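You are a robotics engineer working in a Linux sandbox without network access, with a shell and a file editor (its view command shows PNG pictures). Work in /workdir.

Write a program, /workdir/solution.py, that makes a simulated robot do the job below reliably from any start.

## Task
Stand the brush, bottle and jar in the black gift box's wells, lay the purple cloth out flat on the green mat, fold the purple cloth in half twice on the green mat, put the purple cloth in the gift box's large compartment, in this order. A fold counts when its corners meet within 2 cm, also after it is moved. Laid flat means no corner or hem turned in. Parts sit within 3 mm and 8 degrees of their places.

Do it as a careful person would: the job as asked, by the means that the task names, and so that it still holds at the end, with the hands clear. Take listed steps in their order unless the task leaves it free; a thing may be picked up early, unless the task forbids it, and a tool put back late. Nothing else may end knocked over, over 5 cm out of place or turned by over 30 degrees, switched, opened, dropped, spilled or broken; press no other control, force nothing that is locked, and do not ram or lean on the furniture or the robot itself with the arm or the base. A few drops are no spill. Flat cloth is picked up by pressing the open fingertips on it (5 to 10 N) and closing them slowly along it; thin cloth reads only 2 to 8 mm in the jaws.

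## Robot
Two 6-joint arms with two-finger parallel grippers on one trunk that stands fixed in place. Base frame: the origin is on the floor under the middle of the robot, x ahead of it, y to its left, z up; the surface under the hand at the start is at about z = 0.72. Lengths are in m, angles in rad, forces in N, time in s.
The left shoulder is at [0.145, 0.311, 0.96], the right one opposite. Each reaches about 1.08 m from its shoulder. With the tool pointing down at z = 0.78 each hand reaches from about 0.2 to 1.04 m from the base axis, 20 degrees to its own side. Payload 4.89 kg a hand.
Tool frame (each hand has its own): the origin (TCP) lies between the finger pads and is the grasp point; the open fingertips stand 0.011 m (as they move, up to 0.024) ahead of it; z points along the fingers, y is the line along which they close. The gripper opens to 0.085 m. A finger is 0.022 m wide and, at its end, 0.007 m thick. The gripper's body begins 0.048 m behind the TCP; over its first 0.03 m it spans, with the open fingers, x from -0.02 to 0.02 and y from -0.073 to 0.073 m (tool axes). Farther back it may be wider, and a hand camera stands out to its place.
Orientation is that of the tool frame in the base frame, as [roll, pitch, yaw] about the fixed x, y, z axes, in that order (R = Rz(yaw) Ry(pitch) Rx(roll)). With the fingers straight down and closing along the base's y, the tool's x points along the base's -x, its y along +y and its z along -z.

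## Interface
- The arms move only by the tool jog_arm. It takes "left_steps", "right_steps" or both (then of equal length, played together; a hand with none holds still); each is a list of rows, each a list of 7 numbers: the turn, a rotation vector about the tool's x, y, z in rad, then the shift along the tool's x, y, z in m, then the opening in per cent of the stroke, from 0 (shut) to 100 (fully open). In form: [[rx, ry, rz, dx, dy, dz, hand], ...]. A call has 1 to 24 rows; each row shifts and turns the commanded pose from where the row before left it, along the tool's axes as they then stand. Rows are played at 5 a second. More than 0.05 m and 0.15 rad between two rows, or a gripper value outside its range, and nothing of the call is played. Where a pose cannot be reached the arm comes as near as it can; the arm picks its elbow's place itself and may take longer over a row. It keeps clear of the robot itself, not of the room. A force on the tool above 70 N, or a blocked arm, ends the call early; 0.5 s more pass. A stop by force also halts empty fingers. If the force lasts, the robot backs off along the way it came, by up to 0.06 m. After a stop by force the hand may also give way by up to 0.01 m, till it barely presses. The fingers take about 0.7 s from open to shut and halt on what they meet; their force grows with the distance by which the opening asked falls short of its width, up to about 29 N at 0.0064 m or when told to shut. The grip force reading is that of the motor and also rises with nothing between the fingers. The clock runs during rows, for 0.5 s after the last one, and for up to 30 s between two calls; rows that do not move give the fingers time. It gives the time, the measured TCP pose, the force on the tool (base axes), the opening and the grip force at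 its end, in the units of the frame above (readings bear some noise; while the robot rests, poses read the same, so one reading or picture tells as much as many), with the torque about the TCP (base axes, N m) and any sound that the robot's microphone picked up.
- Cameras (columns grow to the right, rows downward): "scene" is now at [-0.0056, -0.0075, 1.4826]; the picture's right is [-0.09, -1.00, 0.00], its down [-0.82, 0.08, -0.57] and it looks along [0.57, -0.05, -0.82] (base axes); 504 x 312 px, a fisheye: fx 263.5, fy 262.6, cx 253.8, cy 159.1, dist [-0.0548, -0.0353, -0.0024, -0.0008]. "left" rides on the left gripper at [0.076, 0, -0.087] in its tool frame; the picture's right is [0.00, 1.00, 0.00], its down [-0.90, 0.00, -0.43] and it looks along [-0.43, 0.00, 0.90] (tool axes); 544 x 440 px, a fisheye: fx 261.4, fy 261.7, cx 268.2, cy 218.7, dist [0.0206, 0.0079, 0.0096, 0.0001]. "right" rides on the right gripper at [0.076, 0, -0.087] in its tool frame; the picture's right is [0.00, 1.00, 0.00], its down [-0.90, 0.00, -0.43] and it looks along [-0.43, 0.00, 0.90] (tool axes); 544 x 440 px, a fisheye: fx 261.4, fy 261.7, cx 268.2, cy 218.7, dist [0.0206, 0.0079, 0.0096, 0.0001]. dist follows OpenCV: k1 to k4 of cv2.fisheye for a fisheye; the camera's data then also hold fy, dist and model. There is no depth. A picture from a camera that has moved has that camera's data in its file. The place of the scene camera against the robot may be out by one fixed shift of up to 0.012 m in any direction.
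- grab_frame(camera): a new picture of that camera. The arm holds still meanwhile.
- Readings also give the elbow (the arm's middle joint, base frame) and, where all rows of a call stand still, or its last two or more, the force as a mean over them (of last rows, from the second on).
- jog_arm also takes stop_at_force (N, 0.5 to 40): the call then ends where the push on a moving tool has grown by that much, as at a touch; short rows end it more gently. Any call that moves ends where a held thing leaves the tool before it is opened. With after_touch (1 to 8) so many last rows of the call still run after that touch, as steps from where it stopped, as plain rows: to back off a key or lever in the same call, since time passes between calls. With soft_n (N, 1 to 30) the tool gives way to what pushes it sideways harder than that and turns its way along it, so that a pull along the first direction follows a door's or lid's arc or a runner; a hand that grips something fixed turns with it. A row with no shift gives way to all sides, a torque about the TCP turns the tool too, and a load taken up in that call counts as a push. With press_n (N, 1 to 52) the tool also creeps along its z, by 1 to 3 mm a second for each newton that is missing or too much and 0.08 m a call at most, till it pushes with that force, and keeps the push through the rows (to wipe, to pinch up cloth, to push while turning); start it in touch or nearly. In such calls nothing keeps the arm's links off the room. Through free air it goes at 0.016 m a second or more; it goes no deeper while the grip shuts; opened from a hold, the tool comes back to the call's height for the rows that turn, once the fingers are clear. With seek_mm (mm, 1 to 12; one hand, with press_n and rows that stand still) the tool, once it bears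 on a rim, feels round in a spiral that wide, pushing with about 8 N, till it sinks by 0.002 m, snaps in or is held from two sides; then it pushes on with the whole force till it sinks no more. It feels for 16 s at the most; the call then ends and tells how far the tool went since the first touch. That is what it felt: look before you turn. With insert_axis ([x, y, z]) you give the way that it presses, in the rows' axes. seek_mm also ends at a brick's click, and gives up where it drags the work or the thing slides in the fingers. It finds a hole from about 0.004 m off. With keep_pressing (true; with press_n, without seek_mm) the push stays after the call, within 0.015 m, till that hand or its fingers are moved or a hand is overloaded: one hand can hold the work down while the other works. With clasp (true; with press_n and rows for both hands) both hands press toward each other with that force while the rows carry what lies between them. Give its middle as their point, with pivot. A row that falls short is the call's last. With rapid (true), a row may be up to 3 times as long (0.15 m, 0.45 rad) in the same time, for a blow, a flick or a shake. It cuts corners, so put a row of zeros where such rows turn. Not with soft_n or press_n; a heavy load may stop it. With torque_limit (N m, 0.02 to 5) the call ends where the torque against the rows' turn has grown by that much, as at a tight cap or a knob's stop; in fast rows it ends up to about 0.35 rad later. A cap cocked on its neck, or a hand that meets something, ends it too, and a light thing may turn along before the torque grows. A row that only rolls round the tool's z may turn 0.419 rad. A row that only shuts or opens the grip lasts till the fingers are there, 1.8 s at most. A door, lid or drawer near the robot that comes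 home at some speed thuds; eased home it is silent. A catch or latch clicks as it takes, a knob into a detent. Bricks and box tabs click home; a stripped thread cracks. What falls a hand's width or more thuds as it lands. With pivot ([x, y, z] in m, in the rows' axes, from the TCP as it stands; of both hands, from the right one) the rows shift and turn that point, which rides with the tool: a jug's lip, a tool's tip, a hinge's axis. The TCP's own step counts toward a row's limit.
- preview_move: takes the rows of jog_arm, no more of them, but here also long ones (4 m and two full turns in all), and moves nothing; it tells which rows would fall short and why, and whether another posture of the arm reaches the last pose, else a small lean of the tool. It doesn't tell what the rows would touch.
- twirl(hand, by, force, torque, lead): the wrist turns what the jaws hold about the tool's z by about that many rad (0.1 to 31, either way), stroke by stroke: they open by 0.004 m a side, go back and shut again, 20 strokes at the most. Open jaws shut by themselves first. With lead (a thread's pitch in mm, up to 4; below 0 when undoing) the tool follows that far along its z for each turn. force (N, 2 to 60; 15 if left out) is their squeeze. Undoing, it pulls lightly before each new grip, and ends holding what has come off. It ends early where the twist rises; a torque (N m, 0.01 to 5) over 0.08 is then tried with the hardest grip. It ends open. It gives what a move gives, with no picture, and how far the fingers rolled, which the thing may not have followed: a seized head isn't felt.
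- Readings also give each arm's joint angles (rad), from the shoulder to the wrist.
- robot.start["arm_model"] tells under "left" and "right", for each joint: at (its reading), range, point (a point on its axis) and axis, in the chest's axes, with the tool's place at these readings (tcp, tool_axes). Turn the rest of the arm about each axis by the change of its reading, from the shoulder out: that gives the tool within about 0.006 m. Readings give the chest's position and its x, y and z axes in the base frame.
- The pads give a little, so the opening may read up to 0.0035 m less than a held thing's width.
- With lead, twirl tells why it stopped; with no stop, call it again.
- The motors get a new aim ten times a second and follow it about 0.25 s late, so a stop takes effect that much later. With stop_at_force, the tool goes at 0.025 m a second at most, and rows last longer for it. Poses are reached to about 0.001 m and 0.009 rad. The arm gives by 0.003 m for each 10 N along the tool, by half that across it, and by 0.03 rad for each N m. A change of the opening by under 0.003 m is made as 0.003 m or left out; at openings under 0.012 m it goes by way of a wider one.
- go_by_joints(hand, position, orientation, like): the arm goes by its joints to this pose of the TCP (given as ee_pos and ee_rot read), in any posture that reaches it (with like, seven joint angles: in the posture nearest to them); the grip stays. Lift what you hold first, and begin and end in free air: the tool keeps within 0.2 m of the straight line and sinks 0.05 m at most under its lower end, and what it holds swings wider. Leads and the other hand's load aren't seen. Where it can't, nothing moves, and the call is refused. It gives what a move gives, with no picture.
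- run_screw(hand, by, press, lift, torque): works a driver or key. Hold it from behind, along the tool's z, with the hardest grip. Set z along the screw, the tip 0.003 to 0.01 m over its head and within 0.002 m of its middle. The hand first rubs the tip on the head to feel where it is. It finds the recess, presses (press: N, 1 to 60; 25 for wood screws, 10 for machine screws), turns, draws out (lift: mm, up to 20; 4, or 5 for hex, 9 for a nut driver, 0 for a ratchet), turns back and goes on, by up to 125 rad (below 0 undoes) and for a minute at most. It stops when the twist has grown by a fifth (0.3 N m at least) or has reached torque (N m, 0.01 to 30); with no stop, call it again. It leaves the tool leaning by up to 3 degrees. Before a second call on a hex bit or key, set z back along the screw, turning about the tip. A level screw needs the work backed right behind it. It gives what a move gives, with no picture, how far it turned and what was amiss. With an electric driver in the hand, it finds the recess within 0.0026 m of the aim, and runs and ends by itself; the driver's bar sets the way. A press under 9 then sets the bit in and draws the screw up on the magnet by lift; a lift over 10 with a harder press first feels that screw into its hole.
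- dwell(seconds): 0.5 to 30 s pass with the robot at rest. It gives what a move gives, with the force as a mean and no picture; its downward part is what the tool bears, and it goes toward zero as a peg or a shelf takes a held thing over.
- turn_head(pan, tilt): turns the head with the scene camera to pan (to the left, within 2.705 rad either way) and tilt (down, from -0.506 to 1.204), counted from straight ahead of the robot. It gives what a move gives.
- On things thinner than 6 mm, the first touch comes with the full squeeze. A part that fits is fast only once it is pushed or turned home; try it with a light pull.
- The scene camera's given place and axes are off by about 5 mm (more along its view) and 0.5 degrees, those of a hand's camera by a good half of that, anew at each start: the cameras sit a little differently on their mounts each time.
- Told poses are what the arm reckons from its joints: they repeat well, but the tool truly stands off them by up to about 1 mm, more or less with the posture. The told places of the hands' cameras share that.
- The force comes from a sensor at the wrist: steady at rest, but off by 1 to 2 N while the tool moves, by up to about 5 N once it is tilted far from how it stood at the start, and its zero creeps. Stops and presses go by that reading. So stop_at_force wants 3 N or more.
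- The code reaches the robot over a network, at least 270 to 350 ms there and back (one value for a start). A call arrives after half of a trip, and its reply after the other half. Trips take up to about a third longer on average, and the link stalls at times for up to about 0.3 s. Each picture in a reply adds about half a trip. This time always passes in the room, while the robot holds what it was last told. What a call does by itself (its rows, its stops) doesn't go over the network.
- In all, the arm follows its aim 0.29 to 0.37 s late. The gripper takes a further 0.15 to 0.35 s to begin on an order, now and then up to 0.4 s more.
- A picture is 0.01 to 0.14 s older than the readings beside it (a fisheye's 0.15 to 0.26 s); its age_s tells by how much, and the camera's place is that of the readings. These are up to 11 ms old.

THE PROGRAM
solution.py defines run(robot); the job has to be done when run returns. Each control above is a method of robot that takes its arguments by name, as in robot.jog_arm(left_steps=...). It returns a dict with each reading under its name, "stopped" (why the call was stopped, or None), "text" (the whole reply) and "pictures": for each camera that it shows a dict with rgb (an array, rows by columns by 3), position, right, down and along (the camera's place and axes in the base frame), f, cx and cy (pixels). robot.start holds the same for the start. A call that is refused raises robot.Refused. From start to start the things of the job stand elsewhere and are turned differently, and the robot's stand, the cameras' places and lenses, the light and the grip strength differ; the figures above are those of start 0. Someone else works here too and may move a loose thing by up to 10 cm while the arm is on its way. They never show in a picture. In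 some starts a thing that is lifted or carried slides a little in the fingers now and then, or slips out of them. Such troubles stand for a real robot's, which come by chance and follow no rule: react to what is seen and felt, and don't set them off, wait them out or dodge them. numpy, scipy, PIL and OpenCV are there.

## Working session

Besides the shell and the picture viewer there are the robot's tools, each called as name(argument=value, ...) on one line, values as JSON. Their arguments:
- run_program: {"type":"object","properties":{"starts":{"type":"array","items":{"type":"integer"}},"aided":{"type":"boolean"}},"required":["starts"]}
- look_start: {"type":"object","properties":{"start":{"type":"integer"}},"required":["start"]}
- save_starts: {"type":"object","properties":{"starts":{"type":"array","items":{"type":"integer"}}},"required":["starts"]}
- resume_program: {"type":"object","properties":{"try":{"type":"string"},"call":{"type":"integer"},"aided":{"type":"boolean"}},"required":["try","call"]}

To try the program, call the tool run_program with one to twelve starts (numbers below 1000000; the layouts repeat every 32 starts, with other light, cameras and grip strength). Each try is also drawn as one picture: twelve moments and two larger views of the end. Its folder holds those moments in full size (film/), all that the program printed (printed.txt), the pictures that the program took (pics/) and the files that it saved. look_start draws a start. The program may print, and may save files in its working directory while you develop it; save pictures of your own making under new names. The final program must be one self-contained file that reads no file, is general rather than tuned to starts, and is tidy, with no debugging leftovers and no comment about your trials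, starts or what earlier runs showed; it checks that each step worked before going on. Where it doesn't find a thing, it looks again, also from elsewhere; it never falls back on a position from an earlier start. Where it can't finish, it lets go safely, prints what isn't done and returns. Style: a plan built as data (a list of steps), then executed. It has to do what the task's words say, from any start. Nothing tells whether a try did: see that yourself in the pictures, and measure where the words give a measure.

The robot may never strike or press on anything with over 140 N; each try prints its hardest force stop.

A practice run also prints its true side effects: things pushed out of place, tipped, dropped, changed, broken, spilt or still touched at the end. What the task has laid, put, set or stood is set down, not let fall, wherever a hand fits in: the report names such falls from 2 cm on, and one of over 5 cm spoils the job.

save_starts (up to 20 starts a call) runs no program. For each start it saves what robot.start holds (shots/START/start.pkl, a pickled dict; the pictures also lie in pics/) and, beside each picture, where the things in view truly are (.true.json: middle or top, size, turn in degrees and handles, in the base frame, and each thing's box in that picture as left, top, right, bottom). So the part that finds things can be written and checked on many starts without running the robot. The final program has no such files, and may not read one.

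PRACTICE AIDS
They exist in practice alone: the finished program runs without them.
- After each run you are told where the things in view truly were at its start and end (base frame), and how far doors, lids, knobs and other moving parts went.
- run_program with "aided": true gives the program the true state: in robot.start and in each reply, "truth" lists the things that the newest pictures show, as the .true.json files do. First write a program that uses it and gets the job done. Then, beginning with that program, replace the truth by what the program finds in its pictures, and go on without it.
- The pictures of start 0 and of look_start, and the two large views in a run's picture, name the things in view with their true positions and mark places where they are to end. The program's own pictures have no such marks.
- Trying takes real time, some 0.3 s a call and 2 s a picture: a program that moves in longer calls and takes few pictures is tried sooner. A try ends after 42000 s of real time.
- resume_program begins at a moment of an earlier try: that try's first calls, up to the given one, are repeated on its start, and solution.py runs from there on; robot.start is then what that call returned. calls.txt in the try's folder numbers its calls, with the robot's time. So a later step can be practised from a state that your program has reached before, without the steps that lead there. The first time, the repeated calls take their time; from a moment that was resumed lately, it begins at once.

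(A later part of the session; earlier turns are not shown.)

```bash
cd /workdir; grep -h -B6 "ironed v" runs/016_start*/log.txt | grep "flat v\|ironed v\|rough v\|'iron'" | cut -c1-200 | head -30; grep -n "def smooth" -A22 dev/old16/cloth.py; cat dev/cloth.py
```

```text
 468.6 rough v 41 open 0.95 top 20 sides [280 279 281 270] [[-130, 146, 3], [-120, -134, 4], [159, -123, 1], [140, 157, 8]]
 518.5 ironed v 42 open 0.99 top 8 sides [293 291 286 293] [[-158, 166, 3], [-149, -127, 5], [142, -120, 1], [135, 166, 8]]
 645.6 rough v 43 open 0.97 top 12 sides [286 288 267 281] [[114, -149, 1], [-172, -141, 5], [-171, 147, 3], [96, 131, 2]]
 690.0 ironed v 44 open 0.98 top 8 sides [291 293 286 286] [[139, -116, 1], [-152, -115, 5], [-149, 178, 5], [137, 170, 4]]
 406.4 rough v 35 open 0.95 top 14 sides [283 282 282 282] [[-135, 103, 9], [148, 115, 2], [159, -166, 1], [-123, -180, 2]]
 463.4 ironed v 36 open 0.99 top 12 sides [290 292 294 293] [[-170, 112, 7], [120, 116, 4], [133, -175, 1], [-161, -181, 4]]
 356.8 rough v 34 open 0.97 top 9 sides [288 289 293 290] [[162, 160, 7], [154, -128, 1], [-135, -130, 1], [-128, 163, 6]]
 409.2 ironed v 35 open 0.97 top 9 sides [290 291 291 294] [[138, 136, 6], [127, -154, 1], [-164, -155, 1], [-156, 136, 9]]
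94:    def smooth(self, outline, corners):
95-        """Stroke these corners outward, while the other finger holds the cloth."""
96-        hands = self.hands
97-        for corner in corners:
98-            stroke = pinch_at(corner, unit(outline.centre - corner), -0.006, 0.07)
99-            _, poses = min((hands.best_poses({hand: stroke}) for hand in HANDS), key=lambda each: each[0])
100-            for hand, q in (poses or {}).items():
101-                hands.approach({hand: shifted(q, stroke.inward * 0.029, 0.008)}, {hand: 0.012})
102-                hands.unpinch(hand, stroke.inward, stroke.opening, V["iron"])
103-                hands.let_go([hand], stroke.opening)
104-
105-    def trail(self, hand):
106-        """Let the cloth hang from one hand and draw it out on the free table, away from the box."""
107-        arms, hands, middle, away = self.arms, self.hands, self.work_spot(), -self.room.to_box
108-        yaw, hands.seen_at = arms.pose(hand)[3], middle + 0.05 * away
109-
110-        def at(ahead, height):
111-            return {hand: hands.reaching(hand, middle + away * ahead, height, yaw)}
112-        self.room.bring({}, staying=[hand])
113-        hands.carry([{hand: arms.raised(hand, TABLE + 0.4)}, at(-0.05, 0.47)])
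114-        hands.shake([hand])
115-        hands.carry([at(-0.19, 0.39), at(-0.06, 0.28), at(0.13, 0.09) if hand == self.room.box_hand else at(0.19, 0.04),
116-                     at(0.16 if hand == self.room.box_hand else 0.26, 0.016)])

# ---------------------------------------------------------------- laying the cloth out flat

class Spreader:
    """Works the cloth from a heap to lying flat on the mat.

    The corner that trails when the cloth is drawn over the table comes to lie free; taken with the next
    corner along its hem, it lets the cloth hang open.
    """

    def __init__(self, hands):
        self.hands, self.room, self.arms = hands, hands.room, hands.arms
        self.drawn = None        # the way the cloth was last drawn over the table

    def mat_spot(self):
        """Where on the mat the cloth's middle is to lie: clear of the box, and handy for both arms."""
        room, obstacles, lane = self.room, self.room.obstacles(), np.array([np.sign(self.room.middle) * 0.07, 0.0])

        def cost(offset):
            centre = room.spot(*offset)
            lean = max(length(self.hands.lean_for(hand, centre + 0.125 * (room.out + side * room.left), 0.006))
                       for hand, side in zip(HANDS, (1, -1)))
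            cramp = max(self.arms.cramp(hand, pose(centre + 0.125 * (side * room.left - room.out), TABLE + 0.03)) for hand, side in zip(HANDS, (1, -1)))
            margins = np.append(MAT / 2 - np.abs(offset) - SIDE / 2, free_from(obstacles, room.spot(*offset + lane), room.out, np.abs(lane) + SIDE / 2) - 0.015)
            return 1.5 * lean ** 2 + 3 * max(cramp, 0) + 12 * np.maximum(0.03 - margins, 0).sum() + length(centre - room.HANDY * room.out)
        return room.spot(*min(itertools.product(np.linspace(-0.055, 0.055, 9), np.linspace(-0.06, 0.06, 13)), key=cost))

    def work_spot(self):
        """The middle of a free stretch of table, handy for both arms."""
        room, obstacles = self.room, self.room.obstacles()

        def cost(offset):
            centre = room.spot(*offset)
            nearest = centre[0] - 0.165 * abs(room.out[0]) - 0.15 * abs(room.left[0])
            strain = max(self.arms.stretch(hand, pose(centre + 0.15 * room.out, TABLE + 0.03)) for hand in HANDS)
            cramp = max(self.arms.cramp(hand, pose(centre - 0.16 * room.out, TABLE + 0.03)) for hand in HANDS)
            return 2.5 * max(cramp + 0.03, 0) + 30 * max(0.035 - free_from(obstacles, centre, room.out, (0.19, 0.22)), 0) + 15 * max(0.33 - nearest, 0) \
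                + 3 * max(strain + 0.02, 0) + length(centre - (0.5, 0.0))
        outs = np.sign(room.middle) * np.linspace(0.0, 0.36, 25)
        return room.spot(*min(itertools.product(outs, np.linspace(-0.2, 0.2, 21)), key=cost))

    def turn_abreast(self, left, right):
        """The turn that brings hands at these two places side by side."""
        return wrap(bearing(self.room.left) - bearing(left[:2] - right[:2]))

    def beside(self, xy, span, turn=0.0):
        return {hand: xy + side * span / 2 * heading(bearing(self.room.left) + turn) for hand, side in zip(HANDS, (1, -1))}

    def abreast(self, xy, span, height, turns):
        """Both hands side by side over xy."""
        return self.hands.legs(self.beside(xy, span), turns, self.room.out, [(0.0, height)])[0]

    def stretch(self, xy, height):
        """Lift the cloth with both hands and draw it just taut; returns the hands' distance and how they are turned."""
        arms, hands = self.arms, self.hands
        left, right = map(hands.fingertips, HANDS)
        turn, span, legs = self.turn_abreast(left, right), max(length(left - right) - 0.005, 0.11), []
        for share in np.linspace(0, 1, 2 + int(abs(turn) / 0.6)):
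            turns = {hand: np.append(arms.pose(hand)[3] + share * turn, arms.pose(hand)[4:] * (1 - share ** 2)) for hand in HANDS}
            ends = self.beside((left + right)[:2] / 2, span, (share - 1) * turn)
            legs += hands.legs(ends, turns, self.room.out, [(0.0, 0.1 + 0.05 * share)])
        hands.carry(legs + [self.abreast(xy, span, height, turns)])
        free = OTHER[self.room.box_hand]
        hands.carry([{free: self.abreast(xy, min(span + 0.3, 0.86 - span), height, turns)[free]}], step=0.006, stop_at_force=3.5)
        taut = length(hands.fingertips("left") - hands.fingertips("right"))
        DBG.log("     span", round(span, 3), round(taut, 3)); DBG.held("taut", arms, HANDS, self.room.out)  # dbg
        return taut, turns

    def set_down(self, finish, span, turns, lead, run):
        """Draw the stretched cloth out up to `finish`, and smooth out the corners that were held."""
        hands, ends = self.hands, self.beside(finish, span)
        inwards = {hand: -unit(lead + side * self.room.left) for hand, side in zip(HANDS, (1, -1))}
        back = {hand: ends[hand] + 0.012 * inwards[hand] for hand in HANDS}
        hands.draw_out(hands.legs(ends, turns, lead, trailing(0.25, run) + [(0.025, 0.045), (0.0, 0.032)])
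                       + hands.legs(back, turns, lead, [(0.0, 0.01)], opening=0.06))
        hands.unpinch(inwards, 0.06, 0.6)
        self.drawn = lead

    def spread(self, lead):
        """Stretch the cloth between both hands, shake it and draw it out on the free table."""
        hands, middle = self.hands, self.work_spot()
        hands.seen_at = middle + 0.03 * lead
        span, turns = self.stretch(middle, 0.38)
        hands.carry([self.abreast(middle, span - 0.01, 0.38, turns)])
        hands.shake(HANDS)
        self.set_down(middle + 0.15 * lead, span - 0.008, turns, lead, 0.05)

    def lay_on_mat(self, lead):
        """Stretch the cloth by the corners of a hem and draw it out on the mat, that hem ahead."""
        self.hands.seen_at = self.mat_spot()
        finish = self.hands.seen_at + lead * (SIDE / 2 - 0.04)
        span, turns = self.stretch(finish - lead * 0.33, 0.33)
        self.set_down(finish, span - 0.006, turns, lead, 0.12)

    def iron(self, outline):
        """Stroke outward the corner that is drawn in most; with the other corner of the near or far hem, if that can be done."""
        hands, worst = self.hands, outline.gaps.argmax()
        partner = max(((worst + 1) % 4, worst - 1), key=lambda i: abs((outline.corners[i] - outline.corners[worst]) @ self.room.left))
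        strokes = [pinch_at(outline.corners[i], -outline.outward[i], -0.001, 0.07) for i in (worst, partner)]
        for count in (2, 1):
            share = hands.easiest(strokes[:count])
            cost, poses = hands.best_poses(share)
            if poses and (cost < 1.8 or count == 1):
                DBG.log("     iron", count, worst, round(cost, 2))  # dbg
                hands.approach({hand: shifted(q, share[hand].inward * 0.029, 0.006) for hand, q in poses.items()}, dict.fromkeys(poses, 0.012))
                hands.unpinch({hand: stroke.inward for hand, stroke in share.items()}, 0.07, 0.5)
                return True
        return False

    def slide(self, outline):
        """Press on the open cloth near both sides, and draw it to its place on the mat; False if that cannot be done."""
        room, hands, arms, goal = self.room, self.hands, self.arms, self.mat_spot()
        (right, left), (near, far) = outline.halving(room.left), outline.halving(room.out)
        ahead, turn = 0.38 * unit(goal - outline.middle) @ room.out, self.turn_abreast(left, right)
        starts = {hand: outline.middle + 0.8 * (side - outline.middle) + ahead * (far - near) for hand, side in zip(HANDS, (left, right))}
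        ends = {hand: goal + turned(UP * turn)[:2, :2] @ (start - outline.middle) * 1.01 for hand, start in starts.items()}
        yaws = {hand: arms.azimuth(hand, (starts[hand] + ends[hand]) / 2) for hand in HANDS}
        first, last = ({hand: hands.reaching(hand, places[hand], 0.001, yaws[hand] + by) for hand in HANDS}
                       for places, by in ((starts, 0.0), (ends, turn)))
        if abs(turn) > 0.4 or free_from(room.obstacles(), (goal + outline.middle) / 2, room.out, (SIDE / 2, SIDE / 2)) < 0.01 \
                or max(hands.awkward(first), hands.awkward(last)) > 1.5:
            return False
        DBG.log("     slide", goal - outline.middle, round(turn, 2), hands.awkward(first), hands.awkward(last))  # dbg
        hands.approach(first, dict.fromkeys(HANDS, 0.012), outline)
        hands.touch_down(HANDS, 3)
        hands.seen_at = goal
        arms.play({hand: [(arms.pose(hand), 0.012)] * 3 for hand in HANDS}, press_n=4)
        arms.move({hand: [shifted(last[hand], z=arms.place(hand)[2] - first[hand][2])] for hand in HANDS}, step=0.015, press_n=4)
        arms.move({hand: [shifted(arms.pose(hand), z=0.05)] for hand in HANDS})
        return True

    def trail(self, hand):
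        """Let the cloth hang from one hand and draw it out on the free table, away from the box."""
        room, arms, hands, middle = self.room, self.arms, self.hands, self.work_spot()
        middle += room.to_box * max(0.0, -0.12 - (middle - room.mat) @ room.to_box)
        yaw, hands.seen_at = arms.pose(hand)[3], middle - 0.05 * room.to_box

        def at(ahead, height):
            return {hand: hands.reaching(hand, middle - room.to_box * ahead, height, yaw)}
        room.bring({}, staying=[hand])
        hands.carry([{hand: arms.raised(hand, TABLE + 0.4)}, at(-0.05, 0.47)])
        hands.shake([hand])
        last = [at(0.13, 0.09), at(0.16, 0.016)] if hand == room.box_hand else [at(0.19, 0.04), at(0.26, 0.016)]
        hands.carry([at(-0.19, 0.39), at(-0.06, 0.28)] + last)

    def take_any(self, hands, pinches):
        """Make the first of the pinches that one of these hands can get at."""
        shares = [{hand: pinch} for hand in hands for pinch in pinches]
        self.hands.pinch(next((share for share in shares if self.hands.best_poses(share)[1]), shares[0]))

    def edge_pinch(self, outline, tip, toward):
        """A pinch along the very edge beside a tip, which takes only the outermost of several layers."""
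        edge, way = outline.beside(tip.place, toward, 0.037)
        inward = max(leftward(way), -leftward(way), key=lambda side: outline.depth([edge + 0.01 * side])[0])
        return Pinch(edge + 0.004 * inward, way, 0.04, 0.0, 0.2)

    def take_up(self, outline, by_edge):
        """Take a heap with one hand, at a tip or by the edge beside one."""
        room = self.room
        tips = sorted(outline.tips(), key=lambda tip: 0.05 * abs(tip.angle - 1.4) - length(tip.place - outline.centre)
                      + room.dice.uniform(0, 0.03) * by_edge)
        DBG.state("heap", room, outline, marks=[tips[0].place])  # dbg
        self.take_any([OTHER[room.box_hand], room.box_hand],
                      [self.edge_pinch(outline, tip, outline.centre + room.dice.normal(size=2)) if by_edge
                       else pinch_at(tip.place, tip.inward, 0.007, 0.048) for tip in tips])

    def open_out(self, hand):
        """Trail the cloth from the hand that holds it, take its far end with the other, and spread it."""
        hands = self.hands
        self.trail(hand)
        if hand == self.room.box_hand:
            return
        grip = hands.fingertips(hand)[:2]
        outline = hands.watch(OTHER[hand], grip + 0.3 * self.room.to_box, 0.28)
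        if outline is None:
            raise Trouble("the purple cloth does not trail from the hand")
        tips = sorted(outline.tips(2.6), key=lambda tip: -length(tip.place - grip))
        pinches = [pinch_at(tip.place, tip.inward, 0.007, 0.048) for tip in tips]
        if length(tips[0].place - grip) > SIDE + 0.005:
            pinches[:0] = [self.edge_pinch(outline, tip, grip) if V["edge"] else pinch_at(tip.place, tip.inward, 0.003, 0.04) for tip in outline.shoulders(grip)]
        DBG.state("kite", self.room, outline, marks=[pinches[0].place]); DBG.log("     kite length", round(length(tips[0].place - grip), 3))  # dbg
        self.take_any([OTHER[hand]], pinches)
        self.spread(self.room.out)

    def best_hem(self, outline, idle):
        """The pinches at the ends of the likeliest hem, their turn, the way to lead and the doubt; or None.

        The longer no headway has been made, the more the choice is left to chance.
        """
        room, best = self.room, (3.0, None)
        for doubt, ends in sorted(outline.hems(), key=lambda each: each[0])[:5]:
            behind = [0.0 if self.drawn is None else (outline.centre - end.place) @ self.drawn for end in ends]
            cost = doubt + 1.0 - (8 * max(behind) if self.drawn is not None and outline.share < 0.93 else 4 * outline.share - 2)
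            cost += room.dice.uniform(-0.3, 0.3) * idle
            pinches = [pinch_at(end.place, end.inward, *((0.013, 0.044) if outline.share > 0.8 else (0.009, 0.04))) for end in ends]
            if outline.share < 0.58 and max(behind) > 0.05:
                apex = np.argmax(behind)
                pinches[apex] = self.edge_pinch(outline, ends[apex], ends[1 - apex].place)
                cost -= 8 * (abs(unit(ends[0].place - ends[1].place) @ self.drawn) - 0.7).clip(-0.1, 0.1)
            for lead, (left, right) in ((room.out, pinches[::-1]), (-room.out, pinches)):
                turn, held = self.turn_abreast(left.place, right.place), dict(left=left, right=right)
                if abs(turn) < 1.9 and cost < best[0]:
                    total = cost + 0.3 * (self.hands.best_poses(held, turn)[0] + abs(turn) + (not self.ends_on_mat(lead)))
                    if total < best[0]:
                        best = (total, (held, turn, lead, doubt))
        DBG.log("     best hem", round(best[0], 2), "idle", idle, best[1] and (round(best[1][1], 2), best[1][2], round(best[1][3], 2)))  # dbg
        return best[1]

    def ends_on_mat(self, lead):
        """Whether there is table enough before the mat to draw the cloth onto it that way."""
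        return self.room.middle * (lead @ self.room.out) < 0

    def put_down(self):
        """Lower whatever the hands still hold of the cloth to the table, and let go."""
        arms, hands = self.arms, self.hands
        for _ in range(3):
            with contextlib.suppress(Trouble):
                high = [hand for hand in hands.holding() if arms.place(hand)[2] > TABLE + 0.07]
                if high:
                    arms.move({hand: [hands.reaching(hand, hands.fingertips(hand)[:2], 0.03, arms.pose(hand)[3])] for hand in high})
                shut = [hand for hand in HANDS if arms.grip[hand] == 0]
                if shut:
                    hands.let_go(shut)
                return

    def lay_flat(self, attempt):
        arms, hands = self.arms, self.hands
        self.drawn, widest, idle, takes, touches, leeway = None, 0.0, 0, 0, 0, 0.005
        for _ in range(36):
            if DBG.now() > V["cap"]: raise SystemExit  # dbg
            try:
                if len(hands.holding()) == 1 and arms.place(hands.holding()[0])[2] > TABLE + 0.12:
                    arms.set_grips({OTHER[hands.holding()[0]]: STROKE})
                    self.open_out(hands.holding()[0])
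                self.put_down()
                outline = hands.find()
                if outline.share > 0.93 and outline.flaw() < 0.027:
                    DBG.state("rough", self.room, outline, 0.18)  # dbg
                    placed = self.room.within_mat(outline.points) > 0.006
                    if placed and outline.flaw() < leeway:
                        return
                    touches, leeway = touches + 1, min(leeway + 0.0013 * placed, 0.011)
                    if touches <= 5 and (self.iron if placed else self.slide)(outline):
                        continue
                idle = 0 if outline.share > min(widest + 0.04, 0.93) else idle + 1
                widest, touches = max(widest, outline.share), 0
                hem = self.best_hem(outline, idle) if idle < 1 + (outline.share > 0.56) + 3 * (outline.share > 0.7) and outline.share > 0.3 else None
                if hem is None:
                    self.take_up(outline, by_edge=takes % 2 == 1)
                    widest, takes = 0.0, takes + 1
                    self.open_out(hands.holding()[0])
                    continue
                pinches, turn, lead, doubt = hem
                DBG.state("hem", self.room, outline, marks=[each.place for each in pinches.values()])  # dbg
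                hands.pinch(pinches, turn=turn)
                self.drawn = None
                (self.lay_on_mat if doubt < 1.0 and outline.share > 0.55 and self.ends_on_mat(lead) else self.spread)(lead)
            except Trouble as trouble:
                DBG.log("TROUBLE", trouble)  # dbg
                if isinstance(trouble, Stuck):
                    self.put_down()
                    self.room.park()
        raise Trouble("the purple cloth does not come flat")
```

```bash
cd /workdir; cat dev/arms.py
```

```text
# ---------------------------------------------------------------- the arms

STROKE = 0.085


def fingertip(opening):
    """How far the fingertips stand ahead of the TCP."""
    return 0.024 - 0.013 * (max(opening - 0.01, 0) / 0.075) ** 2


def gripper_blocks(opening):
    """The gripper with its camera as blocks (low and high corner) in the tool's frame, for y >= 0."""
    tip, gap = fingertip(opening), opening / 2
    return np.array([[(-0.011, gap, tip - 0.038), (0.011, gap + 0.0075, tip)],
                     [(-0.014, gap, tip - 0.045), (0.014, gap + 0.016, tip - 0.026)],
                     [(-0.02, gap, -0.048), (0.02, gap + 0.031, tip - 0.045)],
                     [(-0.02, 0, -0.078), (0.02, max(gap + 0.031, 0.06), -0.048)],
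                     [(-0.042, 0, -0.3), (0.042, 0.046, -0.078)],
                     [(0.04, 0, -0.13), (0.1, 0.025, -0.078)]])


def clearance(q, opening, points):
    """How far a gripper at q keeps from the points, and (but for its fingertips) from the table."""
    blocks, tool = gripper_blocks(opening), frame_of(q)
    middles, halves = blocks.mean(1), (blocks[:, 1] - blocks[:, 0]) / 2
    upward = tool.axes[2] * (1, np.sign(-tool.axes[2, 1]), 1)
    above = (q[2] + middles @ upward - halves @ np.abs(upward))[1:].min() - TABLE
    local = tool.inverse()(points)
    local[:, 1] = np.abs(local[:, 1])
    outside = np.abs(local[:, None] - middles) - halves
    apart = np.linalg.norm(np.maximum(outside, 0), axis=2) + np.minimum(outside.max(2), 0)
    return min(above - 0.01, apart.min(initial=1.0))


class Slip(Trouble):
    """What a hand held has left it."""


class Stuck(Trouble):
    """An arm cannot go where it was to."""


class Arms:
    """Both arms, moved through poses in the base frame."""

    UPPER_ARM, FOREARM = 0.425, 0.3922
    REACH = 0.800            # shoulder to first wrist joint, a little short of a straight elbow
    FOLDED = 0.195           # the same with the elbow bent as far as it goes
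    WRIST_SIDE, WRIST_OUT, WRIST_BACK = 0.1333, 0.0997, 0.242
    ROLL = 2.9

    def __init__(self, robot):
        self.robot = robot
        self.readings = dict(robot.start)
        self.grip = {hand: STROKE for hand in HANDS}
        self.mount = {camera: np.zeros(6) for camera in HANDS + ("scene",)}
        chest = np.array(robot.start["chest position"])
        self.shoulder = {hand: chest + robot.start["arm_model"][hand]["point"][0] for hand in HANDS}

    def call(self, control, **arguments):
        try:
            reply = getattr(self.robot, control)(**arguments)
        except self.robot.Refused as refusal:
            raise Trouble(f"{control} was refused: {refusal}") from None
        self.readings.update(reply)
        DBG.note(reply)  # dbg
        return reply

    def look(self, camera):
        picture = self.call("grab_frame", camera=camera)["pictures"][camera]
        view = View(picture, self.opening(camera) if camera in HANDS else None).remounted(self.mount[camera])
        DBG.saw(self, camera, view)  # dbg
        return view

    def place(self, hand):
        return np.array(self.readings[hand + "_ee_pos"], float)

    def frame(self, hand):
        return Frame(self.place(hand), Rotation.from_euler("xyz", self.readings[hand + "_ee_rot"]).as_matrix())

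    def opening(self, hand):
        return self.readings[hand + "_opening"]

    def squeeze(self, hand):
        return self.readings[hand + "_grasp_force"]

    def pose(self, hand):
        q = pose_of(self.frame(hand))
        roll = self.readings[hand + "_joint angles"][6] * (1 if hand == "left" else -1)
        about = self.posture(hand, q)[0] + roll
        q[3] = about + wrap(q[3] - about)
        return q

    def posture(self, hand, q):
        """The way the arm points with the hand at q, and how far out and up its forearm ends."""
        along = frame_of(q).axes[:, 2]
        wrist = q[:3] - self.WRIST_BACK * along - self.shoulder[hand]
        side = self.WRIST_SIDE * (1 if hand == "left" else -1)
        azimuth = bearing(wrist) + np.arcsin(np.clip(side / length(wrist[:2]), -1, 1))
        joint = wrist - self.WRIST_OUT * unit(np.cross(along, at_height(leftward(heading(azimuth)), 0)))
        return azimuth, np.array([joint[:2] @ heading(azimuth), joint[2]])

    def stretch(self, hand, q):
        """By how much q is too far for the arm."""
        return length(self.posture(hand, q)[1]) - self.REACH

    def cramp(self, hand, q):
        """By how much q is too near for the arm."""
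        return self.FOLDED - length(self.posture(hand, q)[1])

    def links(self, hand, q):
        """Points along the arm, from the shoulder to the wrist, with the hand at q."""
        azimuth, end = self.posture(hand, q)
        span = length(end)
        rise = np.arccos(np.clip((self.UPPER_ARM ** 2 + span ** 2 - self.FOREARM ** 2) / (2 * self.UPPER_ARM * span), -1, 1))
        in_plane = np.linspace(self.UPPER_ARM * heading(bearing(end) + rise), end, 6)
        points = self.shoulder[hand] + in_plane @ np.array([at_height(heading(azimuth), 0), UP])
        aside = at_height(leftward(heading(azimuth)), 0) * self.WRIST_SIDE * (-1 if hand == "left" else 1)
        upper_arm = np.linspace(self.shoulder[hand], points[0], 4) + aside
        return np.vstack([upper_arm, points, points[-1] + aside / 2, points[-1] + aside, frame_of(q)(-UP * self.WRIST_BACK)])

    def clear_of(self, hand, q, opening, points):
        """How far the gripper and the arm keep from the points, with the hand at q."""
        free = clearance(q, opening, points)
        if length(q[4:]) > 0.4:
            free = min(free, np.linalg.norm(self.links(hand, q)[7:, None] - points, axis=2).min() - 0.075)
        return free

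    def apart(self, poses):
        """How much room is left between the two arms with the hands at these poses."""
        gripper = np.array([(0, 0, 0), (0, 0.04, -0.06), (0, -0.04, -0.06), (0.08, 0, -0.1), (0, 0, -0.16)])
        radii = np.append(np.full(13, 0.065), [0.03, 0.04, 0.04, 0.04, 0.055])
        first, second = (np.vstack([self.links(hand, q), frame_of(q)(gripper)]) for hand, q in poses.items())
        return (np.linalg.norm(first[:, None] - second, axis=2) - radii[:, None] - radii).min()

    def azimuth(self, hand, xy):
        return self.posture(hand, pose(xy, TABLE))[0]

    def unwound(self, hand, q, period=2 * np.pi):
        """Of the poses that do the same as q, the one that turns the wrist least."""
        ahead = self.posture(hand, q)[0]
        return shifted(q, yaw=ahead + wrap(q[3] - ahead, period) - q[3])

    def twist(self, hand, q):
        return abs(q[3] - self.posture(hand, q)[0])

    def leaned(self, hand, q, way=None, most=1.2):
        """q, leaning further (outward, or along `way`) just enough to be reached; None if that fails."""
        way = unit(q[:2] - self.shoulder[hand][:2]) if way is None else way

        def excess(lean):
            return self.stretch(hand, q + pose((0, 0), 0, 0, way * lean))
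        if excess(0.0) <= 0:
            return q
        if excess(most) > 0:
            return None
        return q + pose((0, 0), 0, 0, way * optimize.brentq(excess, 0.0, most, xtol=1e-3))

    def drawn_in(self, hand, q):
        """q, drawn toward the shoulder as far as the arm needs to reach it."""
        inward = unit(self.shoulder[hand][:2] - q[:2])
        return next((near for near in (shifted(q, inward * by) for by in np.arange(0, 0.3, 0.01)) if self.stretch(hand, near) <= 0), q)

    def within_reach(self, hand, q):
        """The nearest pose to q that the arm reaches: leaning outward, and drawn in if that is too little."""
        inward = unit(self.shoulder[hand][:2] - q[:2])
        q = q + pose((0, 0), 0, 0, inward * np.clip(self.cramp(hand, q) / self.WRIST_BACK, 0, 0.5))
        most = max(np.interp(q[2] - TABLE, (0.1, 0.18), (0.9, 1.2)) - length(q[4:]), 0.01)
        for step in range(150):
            reached = self.leaned(hand, shifted(q, inward * 0.004 * step), most=most)
            if reached is not None:
                ahead = self.posture(hand, reached)[0]
                return shifted(reached, yaw=np.clip(q[3], ahead - self.ROLL, ahead + self.ROLL) - q[3])
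        return q

    def play(self, paths, **options):
        """Play one (pose, opening) a row for each hand named; returns why it stopped, or None."""
        rows = {hand: [] for hand in paths}
        for hand, path in paths.items():
            before = self.frame(hand)
            for q, opening in path:
                step = before.inverse() * frame_of(q)
                rows[hand].append([*Rotation.from_matrix(step.axes).as_rotvec(), *step.place, 100 * opening / STROKE])
                before = frame_of(q)
        count = len(next(iter(rows.values())))
        for first in range(0, count, 24):
            reply = self.call("jog_arm", **{hand + "_steps": rows[hand][first:first + 24] for hand in rows}, **options)
            for hand in rows:
                self.grip[hand] = paths[hand][min(first + 24, count) - 1][1]
            if reply.get("stopped"):
                "as much as was asked" in reply["stopped"] or DBG.log("stopped", reply["stopped"][:130])  # dbg
                return reply["stopped"]
        return None

    def paths(self, routes, step=0.045):
        """Each hand's poses, row by row and in step with the other, from where it is through its route."""
        def steps(first, last):
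            jumps = last - first
            count = max(np.linalg.norm(jumps[:, :3], axis=1).max() / step, np.linalg.norm(jumps[:, 3:], axis=1).max() / 0.13)
            return np.linspace(first, last, max(int(np.ceil(count - 0.01)), 1) + 1)[1:]

        rows = [np.array([self.pose(hand) for hand in routes])]
        for leg in range(max(len(route) for route in routes.values())):
            for row in steps(rows[-1], np.array([route[min(leg, len(route) - 1)] for route in routes.values()])):
                rows += list(steps(rows[-1], np.array([self.within_reach(hand, q) for hand, q in zip(routes, row)])))
        return dict(zip(routes, map(list, np.swapaxes(rows, 0, 1))))

    def least_gap(self, routes):
        """How near these routes bring the arms to each other, where that is nearer than they are."""
        still, paths = {hand: self.pose(hand) for hand in HANDS}, self.paths(routes)
        gaps = np.array([self.apart({**still, **dict(zip(paths, row))}) for row in zip(*paths.values())])
        return gaps[gaps < gaps[0] - 0.01].min(initial=np.inf)

    def move(self, routes, grips=None, step=0.045, rest=0, **options):
        """Take each hand named through its list of poses; returns why it stopped, or None."""
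        grips, paths = {**self.grip, **(grips or {})}, self.paths(routes, step)
        if self.least_gap(routes) < -0.025:
            raise Stuck("the arms would get in each other's way")
        paths = {hand: path[1:] + [path[-1]] * rest for hand, path in paths.items()}
        stopped = self.play({hand: [(q, grips[hand]) for q in path] for hand, path in paths.items()}, **options)
        if stopped and "left the tool" in stopped:
            raise Slip("it slipped from the fingers")
        shortfall = max(length(self.place(hand) - paths[hand][-1][:3]) for hand in paths)
        if shortfall > 0.006 and not stopped: DBG.log("SHORT", {h: (np.round(self.pose(h), 3), np.round(paths[h][-1], 3)) for h in paths}, self.readings["text"][:200])  # dbg
        if shortfall > 0.02 and "stop_at_force" not in options:
            raise Stuck("an arm was held up on its way")
        return stopped

    def go(self, hand, *route, grip=None, **options):
        return self.move({hand: route}, None if grip is None else {hand: grip}, **options)

    def set_grips(self, grips, rows=2):
        return self.play({hand: [(self.pose(hand), grip)] * rows for hand, grip in grips.items()})

    def raised(self, hand, z):
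        """The hand's pose, lifted to z if it is lower."""
        return shifted(self.pose(hand), z=max(0.0, z - self.place(hand)[2]))
```

```bash
cd /workdir; cat dev/parts.py; cat dev/room.py
```

```text
# ---------------------------------------------------------------- standing the parts in their wells

# `held` is the hand's frame in the part's own; `pick` and `put` are the hand's poses at either end.
Carry = namedtuple("Carry", "cost hand held pick put opening")


class Fitter:
    """Stands the parts in the box's wells."""

    def __init__(self, room):
        self.room, self.arms = room, room.arms
        self.whims = {}          # extra costs that vary the choice of grip from one attempt to the next
        self.doubted = None      # where a part was thought to be when it last seemed to have been moved
        self.carried = None

    def seat(self, part):
        return self.room.box * Frame(at_height(part.well, WELL_FLOOR), np.eye(3))

    def strain(self, hand, q, opening, obstacles):
        """How awkward it is to come down to q; infinite where that cannot be done."""
        arms = self.arms
        if arms.stretch(hand, q) > -0.002 or arms.cramp(hand, q) > -0.002 or arms.twist(hand, q) > arms.ROLL - 0.15:
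            return np.inf
        free = min(clearance(shifted(q, z=z), opening, obstacles) for z in (0.0, 0.015, 0.035))
        if free < -0.001:
            return np.inf
        return 60 * max(0.008 - free, 0) + 0.04 * arms.twist(hand, q) + 12 * self.room.crowding(hand, q)

    def grasps(self, part, frame, pitch):
        """The ways to grip the part with the fingers pitched so, each as (cost, hand's pose, its frame in the part's)."""
        lying = frame.tilt() > 0.8
        aim = frame(UP * (min(0.028, part.height / 2) if lying else part.hold))
        if lying:
            depth, yaws = 0.005, bearing(frame.axes[:, 2]) + np.array([0, np.pi])
        else:
            depth = (part.hold - part.lowest - 0.011 * np.sin(abs(pitch))) / np.cos(pitch)
            yaws = np.arange(24) * np.pi / 12 if part.round else bearing(frame.axes[:, 1]) + np.array([0, np.pi])
        for yaw in yaws:
            slope = 0.0 if part.round else np.arcsin(-frame.axes[:2, 2] @ heading(yaw))
            upright = frame if part.round else Frame(frame.place, turned(UP * yaw) @ turned([0, -slope, 0]) @ turned(UP * np.pi / 2))
            square = frame_of(pose(aim, aim[2], yaw, heading(yaw) * (pitch + slope)))
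            back = Frame(UP * (depth - fingertip(part.width)), np.eye(3))
            for roll in (0.0,) if part.round else (0.0, -0.12, 0.12, -0.24, 0.24):
                rolled = Frame(aim, turned(at_height(heading(yaw), 0) * roll) @ square.axes)
                yield 3 * abs(roll), pose_of(rolled * back), upright.inverse() * square * back

    def best_carry(self, part, goals, pitches):
        """The least awkward way to take the part to one of the goals (frames), or None."""
        frame, obstacles, best = self.room.parts[part.name], self.room.obstacles(part), None
        for hand, pitch in itertools.product(HANDS, pitches):
            picks = []
            for cost, q, held in self.grasps(part, frame, pitch):
                q = self.arms.unwound(hand, q)
                cost += 1.5 * abs(pitch) + self.whims[hand] @ heading(q[3])
                picks += [(cost + extra + self.strain(hand, q, part.width + play, obstacles), q, held, part.width + play)
                          for extra, play in ((0.0, 0.02), (0.15, 0.008))]
            picks = sorted((each for each in picks if np.isfinite(each[0])), key=lambda each: each[0])
            for (cost, pick, held, opening), goal in itertools.product(picks[:1 if part.round and frame.tilt() < 0.8 else 4], goals):
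                put = self.arms.unwound(hand, pose_of(goal * held))
                total = cost + self.strain(hand, put, part.width + 0.008, obstacles)
                if total < (np.inf if best is None else best.cost):
                    best = Carry(total, hand, held, pick, put, opening)
        return best

    def free_spot(self, part):
        """A place on the mat, clear of the things, that both hands come near."""
        room = self.room
        spots = [room.spot(*offset) for offset in itertools.product(np.linspace(-0.15, 0.15, 7), repeat=2)]
        obstacles = room.obstacles(part)[:, :2]
        return min(spots, key=lambda xy: max(length(xy - self.arms.shoulder[hand][:2]) for hand in HANDS)
                   + 5 * max(0.0, 0.13 - np.linalg.norm(obstacles - xy, axis=1).min()))

    def plan(self, part):
        """The next carry, and whether it ends in the well; else it ends on the mat, upright where it can."""
        frame, spot = self.room.parts[part.name], self.free_spot(part)
        spins = [Frame((0, 0, 0), turned(UP * yaw)) for yaw in np.arange(24) * np.pi / 12]
        standing = [Frame(at_height(spot, TABLE), spin.axes) for spin in spins]
        gentle, near_spot = (0.0, -0.08, 0.08, -0.16, 0.16, -0.25, 0.25, -0.35, 0.35, -0.45), length(frame.place[:2] - spot) < 0.1
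        if frame.tilt() < 0.8:
            carry = self.best_carry(part, [self.seat(part) * spin for spin in spins[::1 if part.round else 12]], gentle)
            home = carry is not None and (carry.cost < 1.6 or near_spot)
            carry = carry if home else self.best_carry(part, standing, gentle)
        else:
            axes = turned(UP * (bearing(-self.room.to_box) - bearing(frame.axes[:, 2]))) @ frame.axes
            lying = Frame(at_height(spot, TABLE + part.width / 2) - axes[:, 2] * part.height / 2, axes)
            home, carry = False, near_spot and self.best_carry(part, standing, (-1.0, -1.1)) or self.best_carry(part, [lying], gentle)
        if carry is None:
            raise Trouble(f"there is no room to grip the {part.name}")
        return carry, home

    def still_there(self, part, hand):
        """Whether one more picture shows the part where it was measured, or it was measured there twice."""
        known = self.room.parts[part.name]
        view = self.arms.look(hand)
        if not view.shows(known(UP * part.height)) or self.doubted is not None and length(self.doubted - known.place) < 0.003:
            return True
        frame, overlap = part_closely(part, [view], known, (1.5,))
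        moved = view.cast(frame(UP * part.hold), TABLE) - view.cast(known(UP * part.hold), TABLE)
        DBG.log("still there", round(overlap, 2), moved * 1000)  # dbg
        self.doubted = None if overlap > 0.4 and length(moved) < 0.004 else known.place
        return self.doubted is None

    def pick(self, part, carry):
        """Grip the part; returns the hand's frame in the part's own."""
        arms, hand = self.arms, carry.hand
        self.room.bring({hand: shifted(carry.pick, z=0.075)}, STROKE)
        if not self.still_there(part, hand):
            raise Trouble(f"the {part.name} has been moved")
        arms.go(hand, shifted(carry.pick, z=0.045), grip=carry.opening, rest=1)
        if not arms.go(hand, carry.pick, step=0.006, stop_at_force=4):
            arms.go(hand, carry.pick, rest=1)
        DBG.log("down", (arms.place(hand) - carry.pick[:3]) * 1000, arms.readings[hand + "_force"])  # dbg
        if arms.place(hand)[2] - carry.pick[2] > 0.004:
            raise Trouble(f"the fingers met something on the way to the {part.name}")
        error = frame_of(carry.pick).inverse() * arms.frame(hand)
        arms.play({hand: [(arms.pose(hand), opening) for opening in (part.width + 0.004, part.width - 0.003, 0.0, 0.0)]})
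        DBG.log("gripped", arms.opening(hand), arms.squeeze(hand), error.place * 1000)  # dbg
        self.carried = (part, carry)
        if not self.holds(part, hand):
            raise Trouble(f"the fingers missed the {part.name}")
        return carry.held * Frame(error.place * (1, 0, 1), error.axes)

    def holds(self, part, hand):
        return part.width - 0.006 < self.arms.opening(hand) < part.width + 0.003 and self.arms.squeeze(hand) > 3

    def carry_over(self, part, carry):
        """Lift the part just over what lies on its way, and bring it above its goal."""
        arms, hand = self.arms, carry.hand
        obstacles = self.room.obstacles(part)
        way = np.linspace(arms.place(hand)[:2], carry.put[:2], 12)
        near = np.linalg.norm(obstacles[:, None, :2] - way, axis=2).min(1) < 0.09
        z = obstacles[near, 2].max(initial=TABLE + 0.01) + 0.016 + length(carry.held.place)
        arms.go(hand, shifted(arms.pose(hand), z=0.015), step=0.008)
        arms.go(hand, arms.raised(hand, z), shifted(carry.put, z=max(z - carry.put[2], 0.02)), step=0.03, rest=2)
        if not self.holds(part, hand):
            raise Slip(f"the {part.name} slipped from the fingers")

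    def lower(self, hand, put):
        """Lower the held part to `put`; True unless it comes to bear well above that."""
        arms = self.arms
        arms.go(hand, shifted(put, z=0.018), step=0.012, rest=1)
        arms.go(hand, shifted(put, z=0.016), rest=1)
        arms.go(hand, shifted(put, z=-0.006), step=0.002, stop_at_force=4)
        DBG.log("lowered", (arms.place(hand) - put[:3]) * 1000, arms.readings[hand + "_force"])  # dbg
        return arms.place(hand)[2] - put[2] < 0.0035

    def let_go(self, part, hand):
        arms, self.carried = self.arms, None
        arms.set_grips({hand: max(part.width, arms.opening(hand)) + 0.008}, 4)
        arms.go(hand, shifted(arms.pose(hand), z=0.05), step=0.015)

    def put_down(self):
        """Set a part that is still held back where it was taken, and open the fingers."""
        if self.carried:
            part, carry = self.carried
            with contextlib.suppress(Trouble):
                if self.holds(part, carry.hand):
                    self.carry_over(part, carry._replace(put=carry.pick))
            with contextlib.suppress(Trouble):
                if self.arms.squeeze(carry.hand) > 3:
                    self.arms.go(carry.hand, shifted(self.arms.pose(carry.hand), z=-0.2), step=0.005, stop_at_force=4)
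            self.let_go(part, carry.hand)

    def insert(self, part, carry, held):
        """Lower the held part into its well and let go; True if it was felt to sink in."""
        room, arms, hand = self.room, self.arms, carry.hand
        spin = self.seat(part).inverse() * frame_of(carry.put) * carry.held.inverse()
        box, share = box_closely([arms.look(hand)], room.box, room.filled)
        DBG.log("box check", share, (box.place - room.box.place) * 1000)  # dbg
        if share < 0.5 or length(box(at_height(part.well, 0)) - room.box(at_height(part.well, 0))) > 0.0025:
            room.find_box(hand)
        put = arms.unwound(hand, pose_of(self.seat(part) * spin * held))
        if length(arms.place(hand)[:2] - put[:2]) > 0.01:
            room.bring({hand: shifted(put, z=0.03)})
        sunk = self.lower(hand, put)
        if not sunk:
            DBG.inhand("stuck", self, part, hand, held)  # dbg
            arms.play({hand: [(arms.pose(hand), 0.0)] * 3}, press_n=8, seek_mm=4, insert_axis=list(-arms.frame(hand).axes[2]))
            DBG.log("seek", (arms.place(hand) - put[:3]) * 1000, arms.readings["text"][:80], arms.readings["text"][-300:])  # dbg
            sunk = arms.place(hand)[2] - put[2] < 0.0035
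        left_at = (arms.frame(hand) * held.inverse()).place
        room.parts[part.name] = Frame(at_height(left_at[:2], self.seat(part).place[2]), (self.seat(part) * spin).axes)
        self.let_go(part, hand)
        return sunk

    def look_at(self, hand, frame):
        return self.room.views_of(hand, frame.place[:2], self.room.LOW + 0.005, (-1.57, 1.57))

    def seen_sunk(self, part, views, expected):
        """Whether the part is seen where it is expected, sunk in a well."""
        frame, overlap = part_closely(part, views, expected, sunk=INSERT_TOP - WELL_FLOOR)
        off = expected.inverse() * frame
        skew = 0.0 if part.round else abs(wrap(bearing(off.axes[:, 0]), np.pi))
        DBG.log("seated?", part.name, round(overlap, 2), off.place * 1000, round(np.degrees(skew), 1)); DBG.seat(part)  # dbg
        return overlap > 0.4 and length(off.place[:2]) < 0.004 and off.place[2] < 0.0035 and skew < 0.1

    def sits(self, part, hand):
        """Whether the part is seen in its well, with the box measured afresh."""
        room = self.room
        room.filled.add(part.well)
        room.find_box(hand)
        if self.seen_sunk(part, self.look_at(hand, self.seat(part)), self.seat(part)):
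            room.parts[part.name] = self.seat(part)
        else:
            room.filled.discard(part.well)
        return part.well in room.filled

    def stand(self, part, attempt):
        """Take the part to its well, by way of the mat if it lies on its side or is hard to get at."""
        room = self.room
        self.whims = {hand: room.dice.normal(size=2) * 0.1 * min(attempt, 3) for hand in HANDS}
        room.filled.discard(part.well)
        for _ in range(5):
            if part.name not in room.parts:
                room.find_part(part)
            looker = room.handiest(room.parts[part.name].place[:2])
            if not room.measure_part(part, looker):
                room.find_part(part)
                continue
            carry, home = self.plan(part)
            DBG.log("carry", part.name, home, round(carry.cost, 2), carry.hand, carry.pick, carry.put, carry.opening)  # dbg
            if home:
                if carry.hand != looker and not room.measure_part(part, carry.hand):
                    continue
                room.find_box(carry.hand)
                carry, home = self.plan(part)
            held = self.pick(part, carry)
            self.carry_over(part, carry)
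            if home:
                sunk, left_at = self.insert(part, carry, held), room.parts[part.name]
                if sunk and self.seen_sunk(part, self.look_at(carry.hand, left_at), left_at) or self.sits(part, carry.hand):
                    room.filled.add(part.well)
                    return
                raise Trouble(f"the {part.name} does not sit in its well")
            self.lower(carry.hand, carry.put)
            self.let_go(part, carry.hand)
            room.parts[part.name] = frame_of(carry.put) * carry.held.inverse()
        raise Trouble(f"the {part.name} could not be brought to its well")

    def review(self, attempt):
        """Look at each part in its well once more, and stand it there again if it has come out."""
        room = self.room
        hand = room.handiest(self.seat(PARTS[0]).place[:2])
        views = room.find_box(hand)
        for part in PARTS:
            if not self.seen_sunk(part, views, self.seat(part)) and not self.sits(part, hand):
                self.stand(part, attempt)

# ---------------------------------------------------------------- the workplace

def free_from(obstacles, middle, way, half):
    """How far the obstacles keep from an oblong round `middle`, with its first side along `way`."""
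    return (np.abs((obstacles[:, :2] - middle) @ np.transpose([way, leftward(way)])) - half).max(1).min()


class Workplace:
    """What is known of the table, and the ways of looking at it."""

    HIGH = TABLE + 0.38      # over everything on and beside the table
    LOW = TABLE + 0.14       # over everything on the box's board
    HANDY = 0.55             # how far ahead of the robot both hands work best
    TABLE_END = 0.745        # from the mat's middle, past the box; tall furniture stands beyond

    def __init__(self, robot):
        self.arms = Arms(robot)
        self.mat = self.box = self.box_hand = None
        self.parts, self.filled = {}, set()
        self.dice = np.random.default_rng(0)

    def spot(self, out, along):
        """The place so far out from the mat's middle, and so far along toward the box."""
        return self.mat + out * self.out + along * self.to_box

    def parking(self, hand):
        """Where a hand waits: high up before its shoulder, and well aside of the mat."""
        aside = self.arms.shoulder[hand][1]
        if self.box_hand:
            aside = max(aside, self.spot(self.middle, 0.5 if hand == self.box_hand else -0.45)[1], key=lambda y: y * aside)
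        return pose((0.5, aside), self.HIGH + 0.08)

    def route(self, hand, q, aside):
        """A way to q over everything on the table; it rises and sinks so far `aside`, toward the arm's own side."""
        arms, now = self.arms, self.arms.pose(hand)
        z = max(q[2], self.HIGH if length(now[:2] - q[:2]) > 0.33 or now[2] > self.HIGH else self.LOW)
        if not aside:
            return [arms.drawn_in(hand, arms.raised(hand, z)), arms.drawn_in(hand, shifted(q, z=z - q[2])), q]
        side = np.array([0.0, np.copysign(aside, arms.shoulder[hand][1])])
        ends = [shifted(each, z=max(self.LOW - each[2], 0.0)) for each in (now, q)]
        first, last = (shifted(each, side * (each[2] < self.HIGH)) for each in ends)
        over = [arms.drawn_in(hand, shifted(each, z=max(z - each[2], 0.0))) for each in (first, last)]
        return [ends[0], first, *over, last, ends[1], q]

    def bring(self, poses, grip=None, staying=()):
        """Take hands to their poses, clear of each other; park any other that is not `staying`."""
        arms = self.arms
        parkers = {hand: self.parking(hand) for hand in HANDS if hand not in poses and hand not in staying
                   and length(arms.pose(hand) - self.parking(hand)) > 0.03}
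        if parkers and poses and arms.least_gap({hand: self.route(hand, q, 0.0) for hand, q in {**poses, **parkers}.items()}) < 0.03:
            self.bring(parkers, staying=HANDS)
            parkers = {}
        if poses or parkers:
            options = []
            for aside in (0.0, 0.12, 0.22):
                routes = {hand: self.route(hand, q, aside) for hand, q in {**poses, **parkers}.items()}
                options.append((min(arms.least_gap(routes), 0.025) - 0.04 * aside, routes))
                if options[0][0] > 0.02:
                    break
            arms.move(max(options, key=lambda each: each[0])[1], None if grip is None else dict.fromkeys(poses, grip), rest=2)

    def park(self):
        """Take both hands out of the way; one after the other where they hinder each other."""
        arms = self.arms
        try:
            return self.bring({})
        except Stuck:
            pass
        for aside in (0.22, 0.0, 0.12):
            for hand in sorted(HANDS, key=lambda hand: arms.place(hand)[0]):
                with contextlib.suppress(Trouble):
                    arms.move({hand: self.route(hand, self.parking(hand), aside)})

    def crowding(self, hand, q):
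        """How deep the arm would come into the room beside the table, or into the other arm's, with the hand at q."""
        points = self.arms.links(hand, q)
        beyond = (points[:, :2] - self.mat) @ self.to_box - self.TABLE_END + 0.08
        return max(0.0, np.minimum(beyond, self.HIGH - points[:, 2]).max(), 0.38 - length(q[:2] - self.arms.shoulder[OTHER[hand]][:2]))

    def handiest(self, xy):
        """The hand that works at xy with the least strain."""
        def strain(hand):
            q = pose(xy, TABLE + 0.05)
            return self.arms.stretch(hand, q) + 1.5 * self.crowding(hand, self.arms.within_reach(hand, q))
        return min(HANDS, key=strain)

    def views_of(self, hand, xy, z, turns):
        """Pictures with the hand above xy and its wrist turned several ways."""
        arms = self.arms
        ahead = arms.azimuth(hand, xy)
        turns = sorted(turns, reverse=bool(arms.pose(hand)[3] > ahead))
        views = []
        for turn in turns:
            self.bring({hand: pose(xy, z, ahead + turn)}, arms.grip[hand] if arms.squeeze(hand) > 3 else STROKE)
            views.append(arms.look(hand))
        return views

    def head_views(self, pans=(0.45, -0.45, 0.0), tilt=0.92):
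        self.park()
        views = []
        for pan in pans:
            self.arms.call("turn_head", pan=pan, tilt=tilt)
            views.append(self.arms.look("scene"))
        return views

    def survey(self, attempt):
        """Find the mat and the box with the head's camera."""
        views = self.head_views(np.array([0.45, -0.45, 0.0]) * (1 + 0.5 * attempt), 0.92 + 0.15 * (-1) ** attempt * attempt)
        corners = mat_corners(views)
        if corners is None:
            raise Trouble("the green mat is not in sight")
        self.mat = corners.mean(0)
        score, self.box = max((box_roughly(view, self.mat, 0.6) for view in views), key=lambda found: found[0])
        if score < 0.5:
            raise Trouble("the gift box is not in sight")
        ways = [unit(side) for side in corners - np.roll(corners, 1, 0)]
        self.to_box = max(ways, key=lambda way: way @ (self.box.place[:2] - self.mat))
        self.out = max(leftward(self.to_box), -leftward(self.to_box), key=lambda way: way[0])
        self.left = leftward(self.out)
        self.box_hand = "left" if self.to_box @ self.left > 0 else "right"
        self.middle = self.HANDY - self.mat @ self.out
        DBG.log("mat", self.mat, "out", self.out, "box", score, self.box.place)  # dbg

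    def calibrate(self, attempt):
        """Measure how each hand's camera sits on its mount, from views of the mat's lines."""
        arms = self.arms
        for hand in HANDS:
            offset = self.mat - arms.shoulder[hand][:2]
            centre = self.mat - unit(offset) * np.clip(length(offset) - 0.65, -0.06, 0.12)
            arms.mount[hand], views = np.zeros(6), []
            for turn, aside, height in ((-2.0, 0.07, 0.28), (0.0, -0.07, 0.28), (2.0, 0.07, 0.28), (2.2, -0.05, 0.14),
                                        (0.7, 0.06, 0.14), (-0.7, -0.06, 0.14), (-2.2, 0.0, 0.14)):
                xy = centre + aside * leftward(unit(offset))
                views += self.views_of(hand, xy, TABLE + height + 0.01 * attempt, [turn])
            error = mount_error(views, centre)
            DBG.log("mount", hand, error * 1000)  # dbg
            if length(error[:3]) > 0.016 or length(error[3:]) > 0.035:
                raise Trouble(f"the {hand} camera's views of the mat do not agree")
            arms.mount[hand] = error

    def find_box(self, hand):
        """Measure where the box stands now, looking wider for it if it has gone from its place."""
        guess = self.box
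        for attempt in range(4):
            views = self.views_of(hand, guess((0.09, 0.0, 0.0))[:2], self.LOW + 0.01, (-1.57, 0.0, 1.57))
            box, share = box_closely(views, guess, self.filled)
            DBG.box(box, share)  # dbg
            if share > 0.55 and length(box.place - guess.place) < 0.03:
                for part in PARTS:
                    if part.well in self.filled:
                        self.parts[part.name] = box * self.box.inverse() * self.parts[part.name]
                self.box = box
                return views
            if share > 0.55:
                guess = box
            elif attempt < 2:
                view, = self.views_of(hand, guess.place[:2], self.HIGH, [1.5 * attempt])
                guess = box_roughly(view, guess.place, 0.15)[1]
            else:
                guess = max((box_roughly(view, self.mat, 0.6) for view in self.head_views()), key=lambda found: found[0])[1]
        raise Trouble("the gift box could not be measured")

    def find_part(self, part):
        """Find roughly where a part is, with ever wider looks."""
        known = self.parts.get(part.name)
        centre = self.box.place[:2] if known is None else known.place[:2]
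        away = unit(centre - self.arms.shoulder[self.handiest(centre)][:2])
        for xy in (centre, centre + 0.15 * away, (centre + self.mat) / 2, centre - 0.15 * away):
            views = self.views_of(self.handiest(xy), xy, self.HIGH - 0.03, (-2.0, 0.0, 2.0))
            for each in PARTS:
                if each is part or each.name not in self.parts:
                    frame, overlap = spot_part(each, views, xy, 0.42)
                    DBG.part("spot", each, frame, overlap)  # dbg
                    if overlap > 0.45:
                        self.parts[each.name] = frame
                    elif each is part:
                        self.parts.pop(part.name, None)
            if part.name in self.parts:
                return
        raise Trouble(f"the {part.name} is not in sight")

    def measure_part(self, part, hand):
        """Measure a part from close by; False if it is not near where it was last seen."""
        for _ in range(3):
            xy = self.parts[part.name](UP * part.height / 2)[:2]
            views = self.views_of(hand, xy, self.LOW, (-1.57, 0.0, 1.57))
            frame, overlap = spot_part(part, views, xy, 0.14)
            if overlap > 0.45:
                frame, overlap = part_closely(part, views, frame, (1.5, 0.8))
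            DBG.part("measure", part, frame, overlap)  # dbg
            if overlap <= 0.45:
                return False
            self.parts[part.name] = frame
            if length(frame(UP * part.height / 2)[:2] - xy) < 0.025 and overlap > 0.58:
                return True
        return False

    def floor(self, xy):
        """How far above the table the fingertips would come to bear at xy."""
        inside = (np.abs(self.box.inverse()(at_height(xy, TABLE))[:2]) < BOX[:2] / 2).all()
        return self.box(COMPARTMENT)[2] - TABLE if inside else 0.0

    def obstacles(self, but=None):
        """Points on the box and on the parts."""
        rim = oblong(BOX[:2] - BOX_WALL, 0.004)[0]
        clouds = [self.box(at_height(rim, z)) for z in (BOX[2], BOX[2] - 0.012)]
        for part in PARTS:
            if part is not but and part.name in self.parts:
                points = np.vstack([piece.points for piece in part.pieces])
                if not part.round:
                    points = at_height(oblong((part.width, 0.1), 0.005)[0], part.height)
                clouds.append(self.parts[part.name](points))
        return np.vstack(clouds)

    def within_mat(self, points):
        """How far the points keep within the mat's edges."""
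        return (MAT / 2 - np.abs((points - self.mat) @ np.transpose([self.out, self.to_box]))).min()
```

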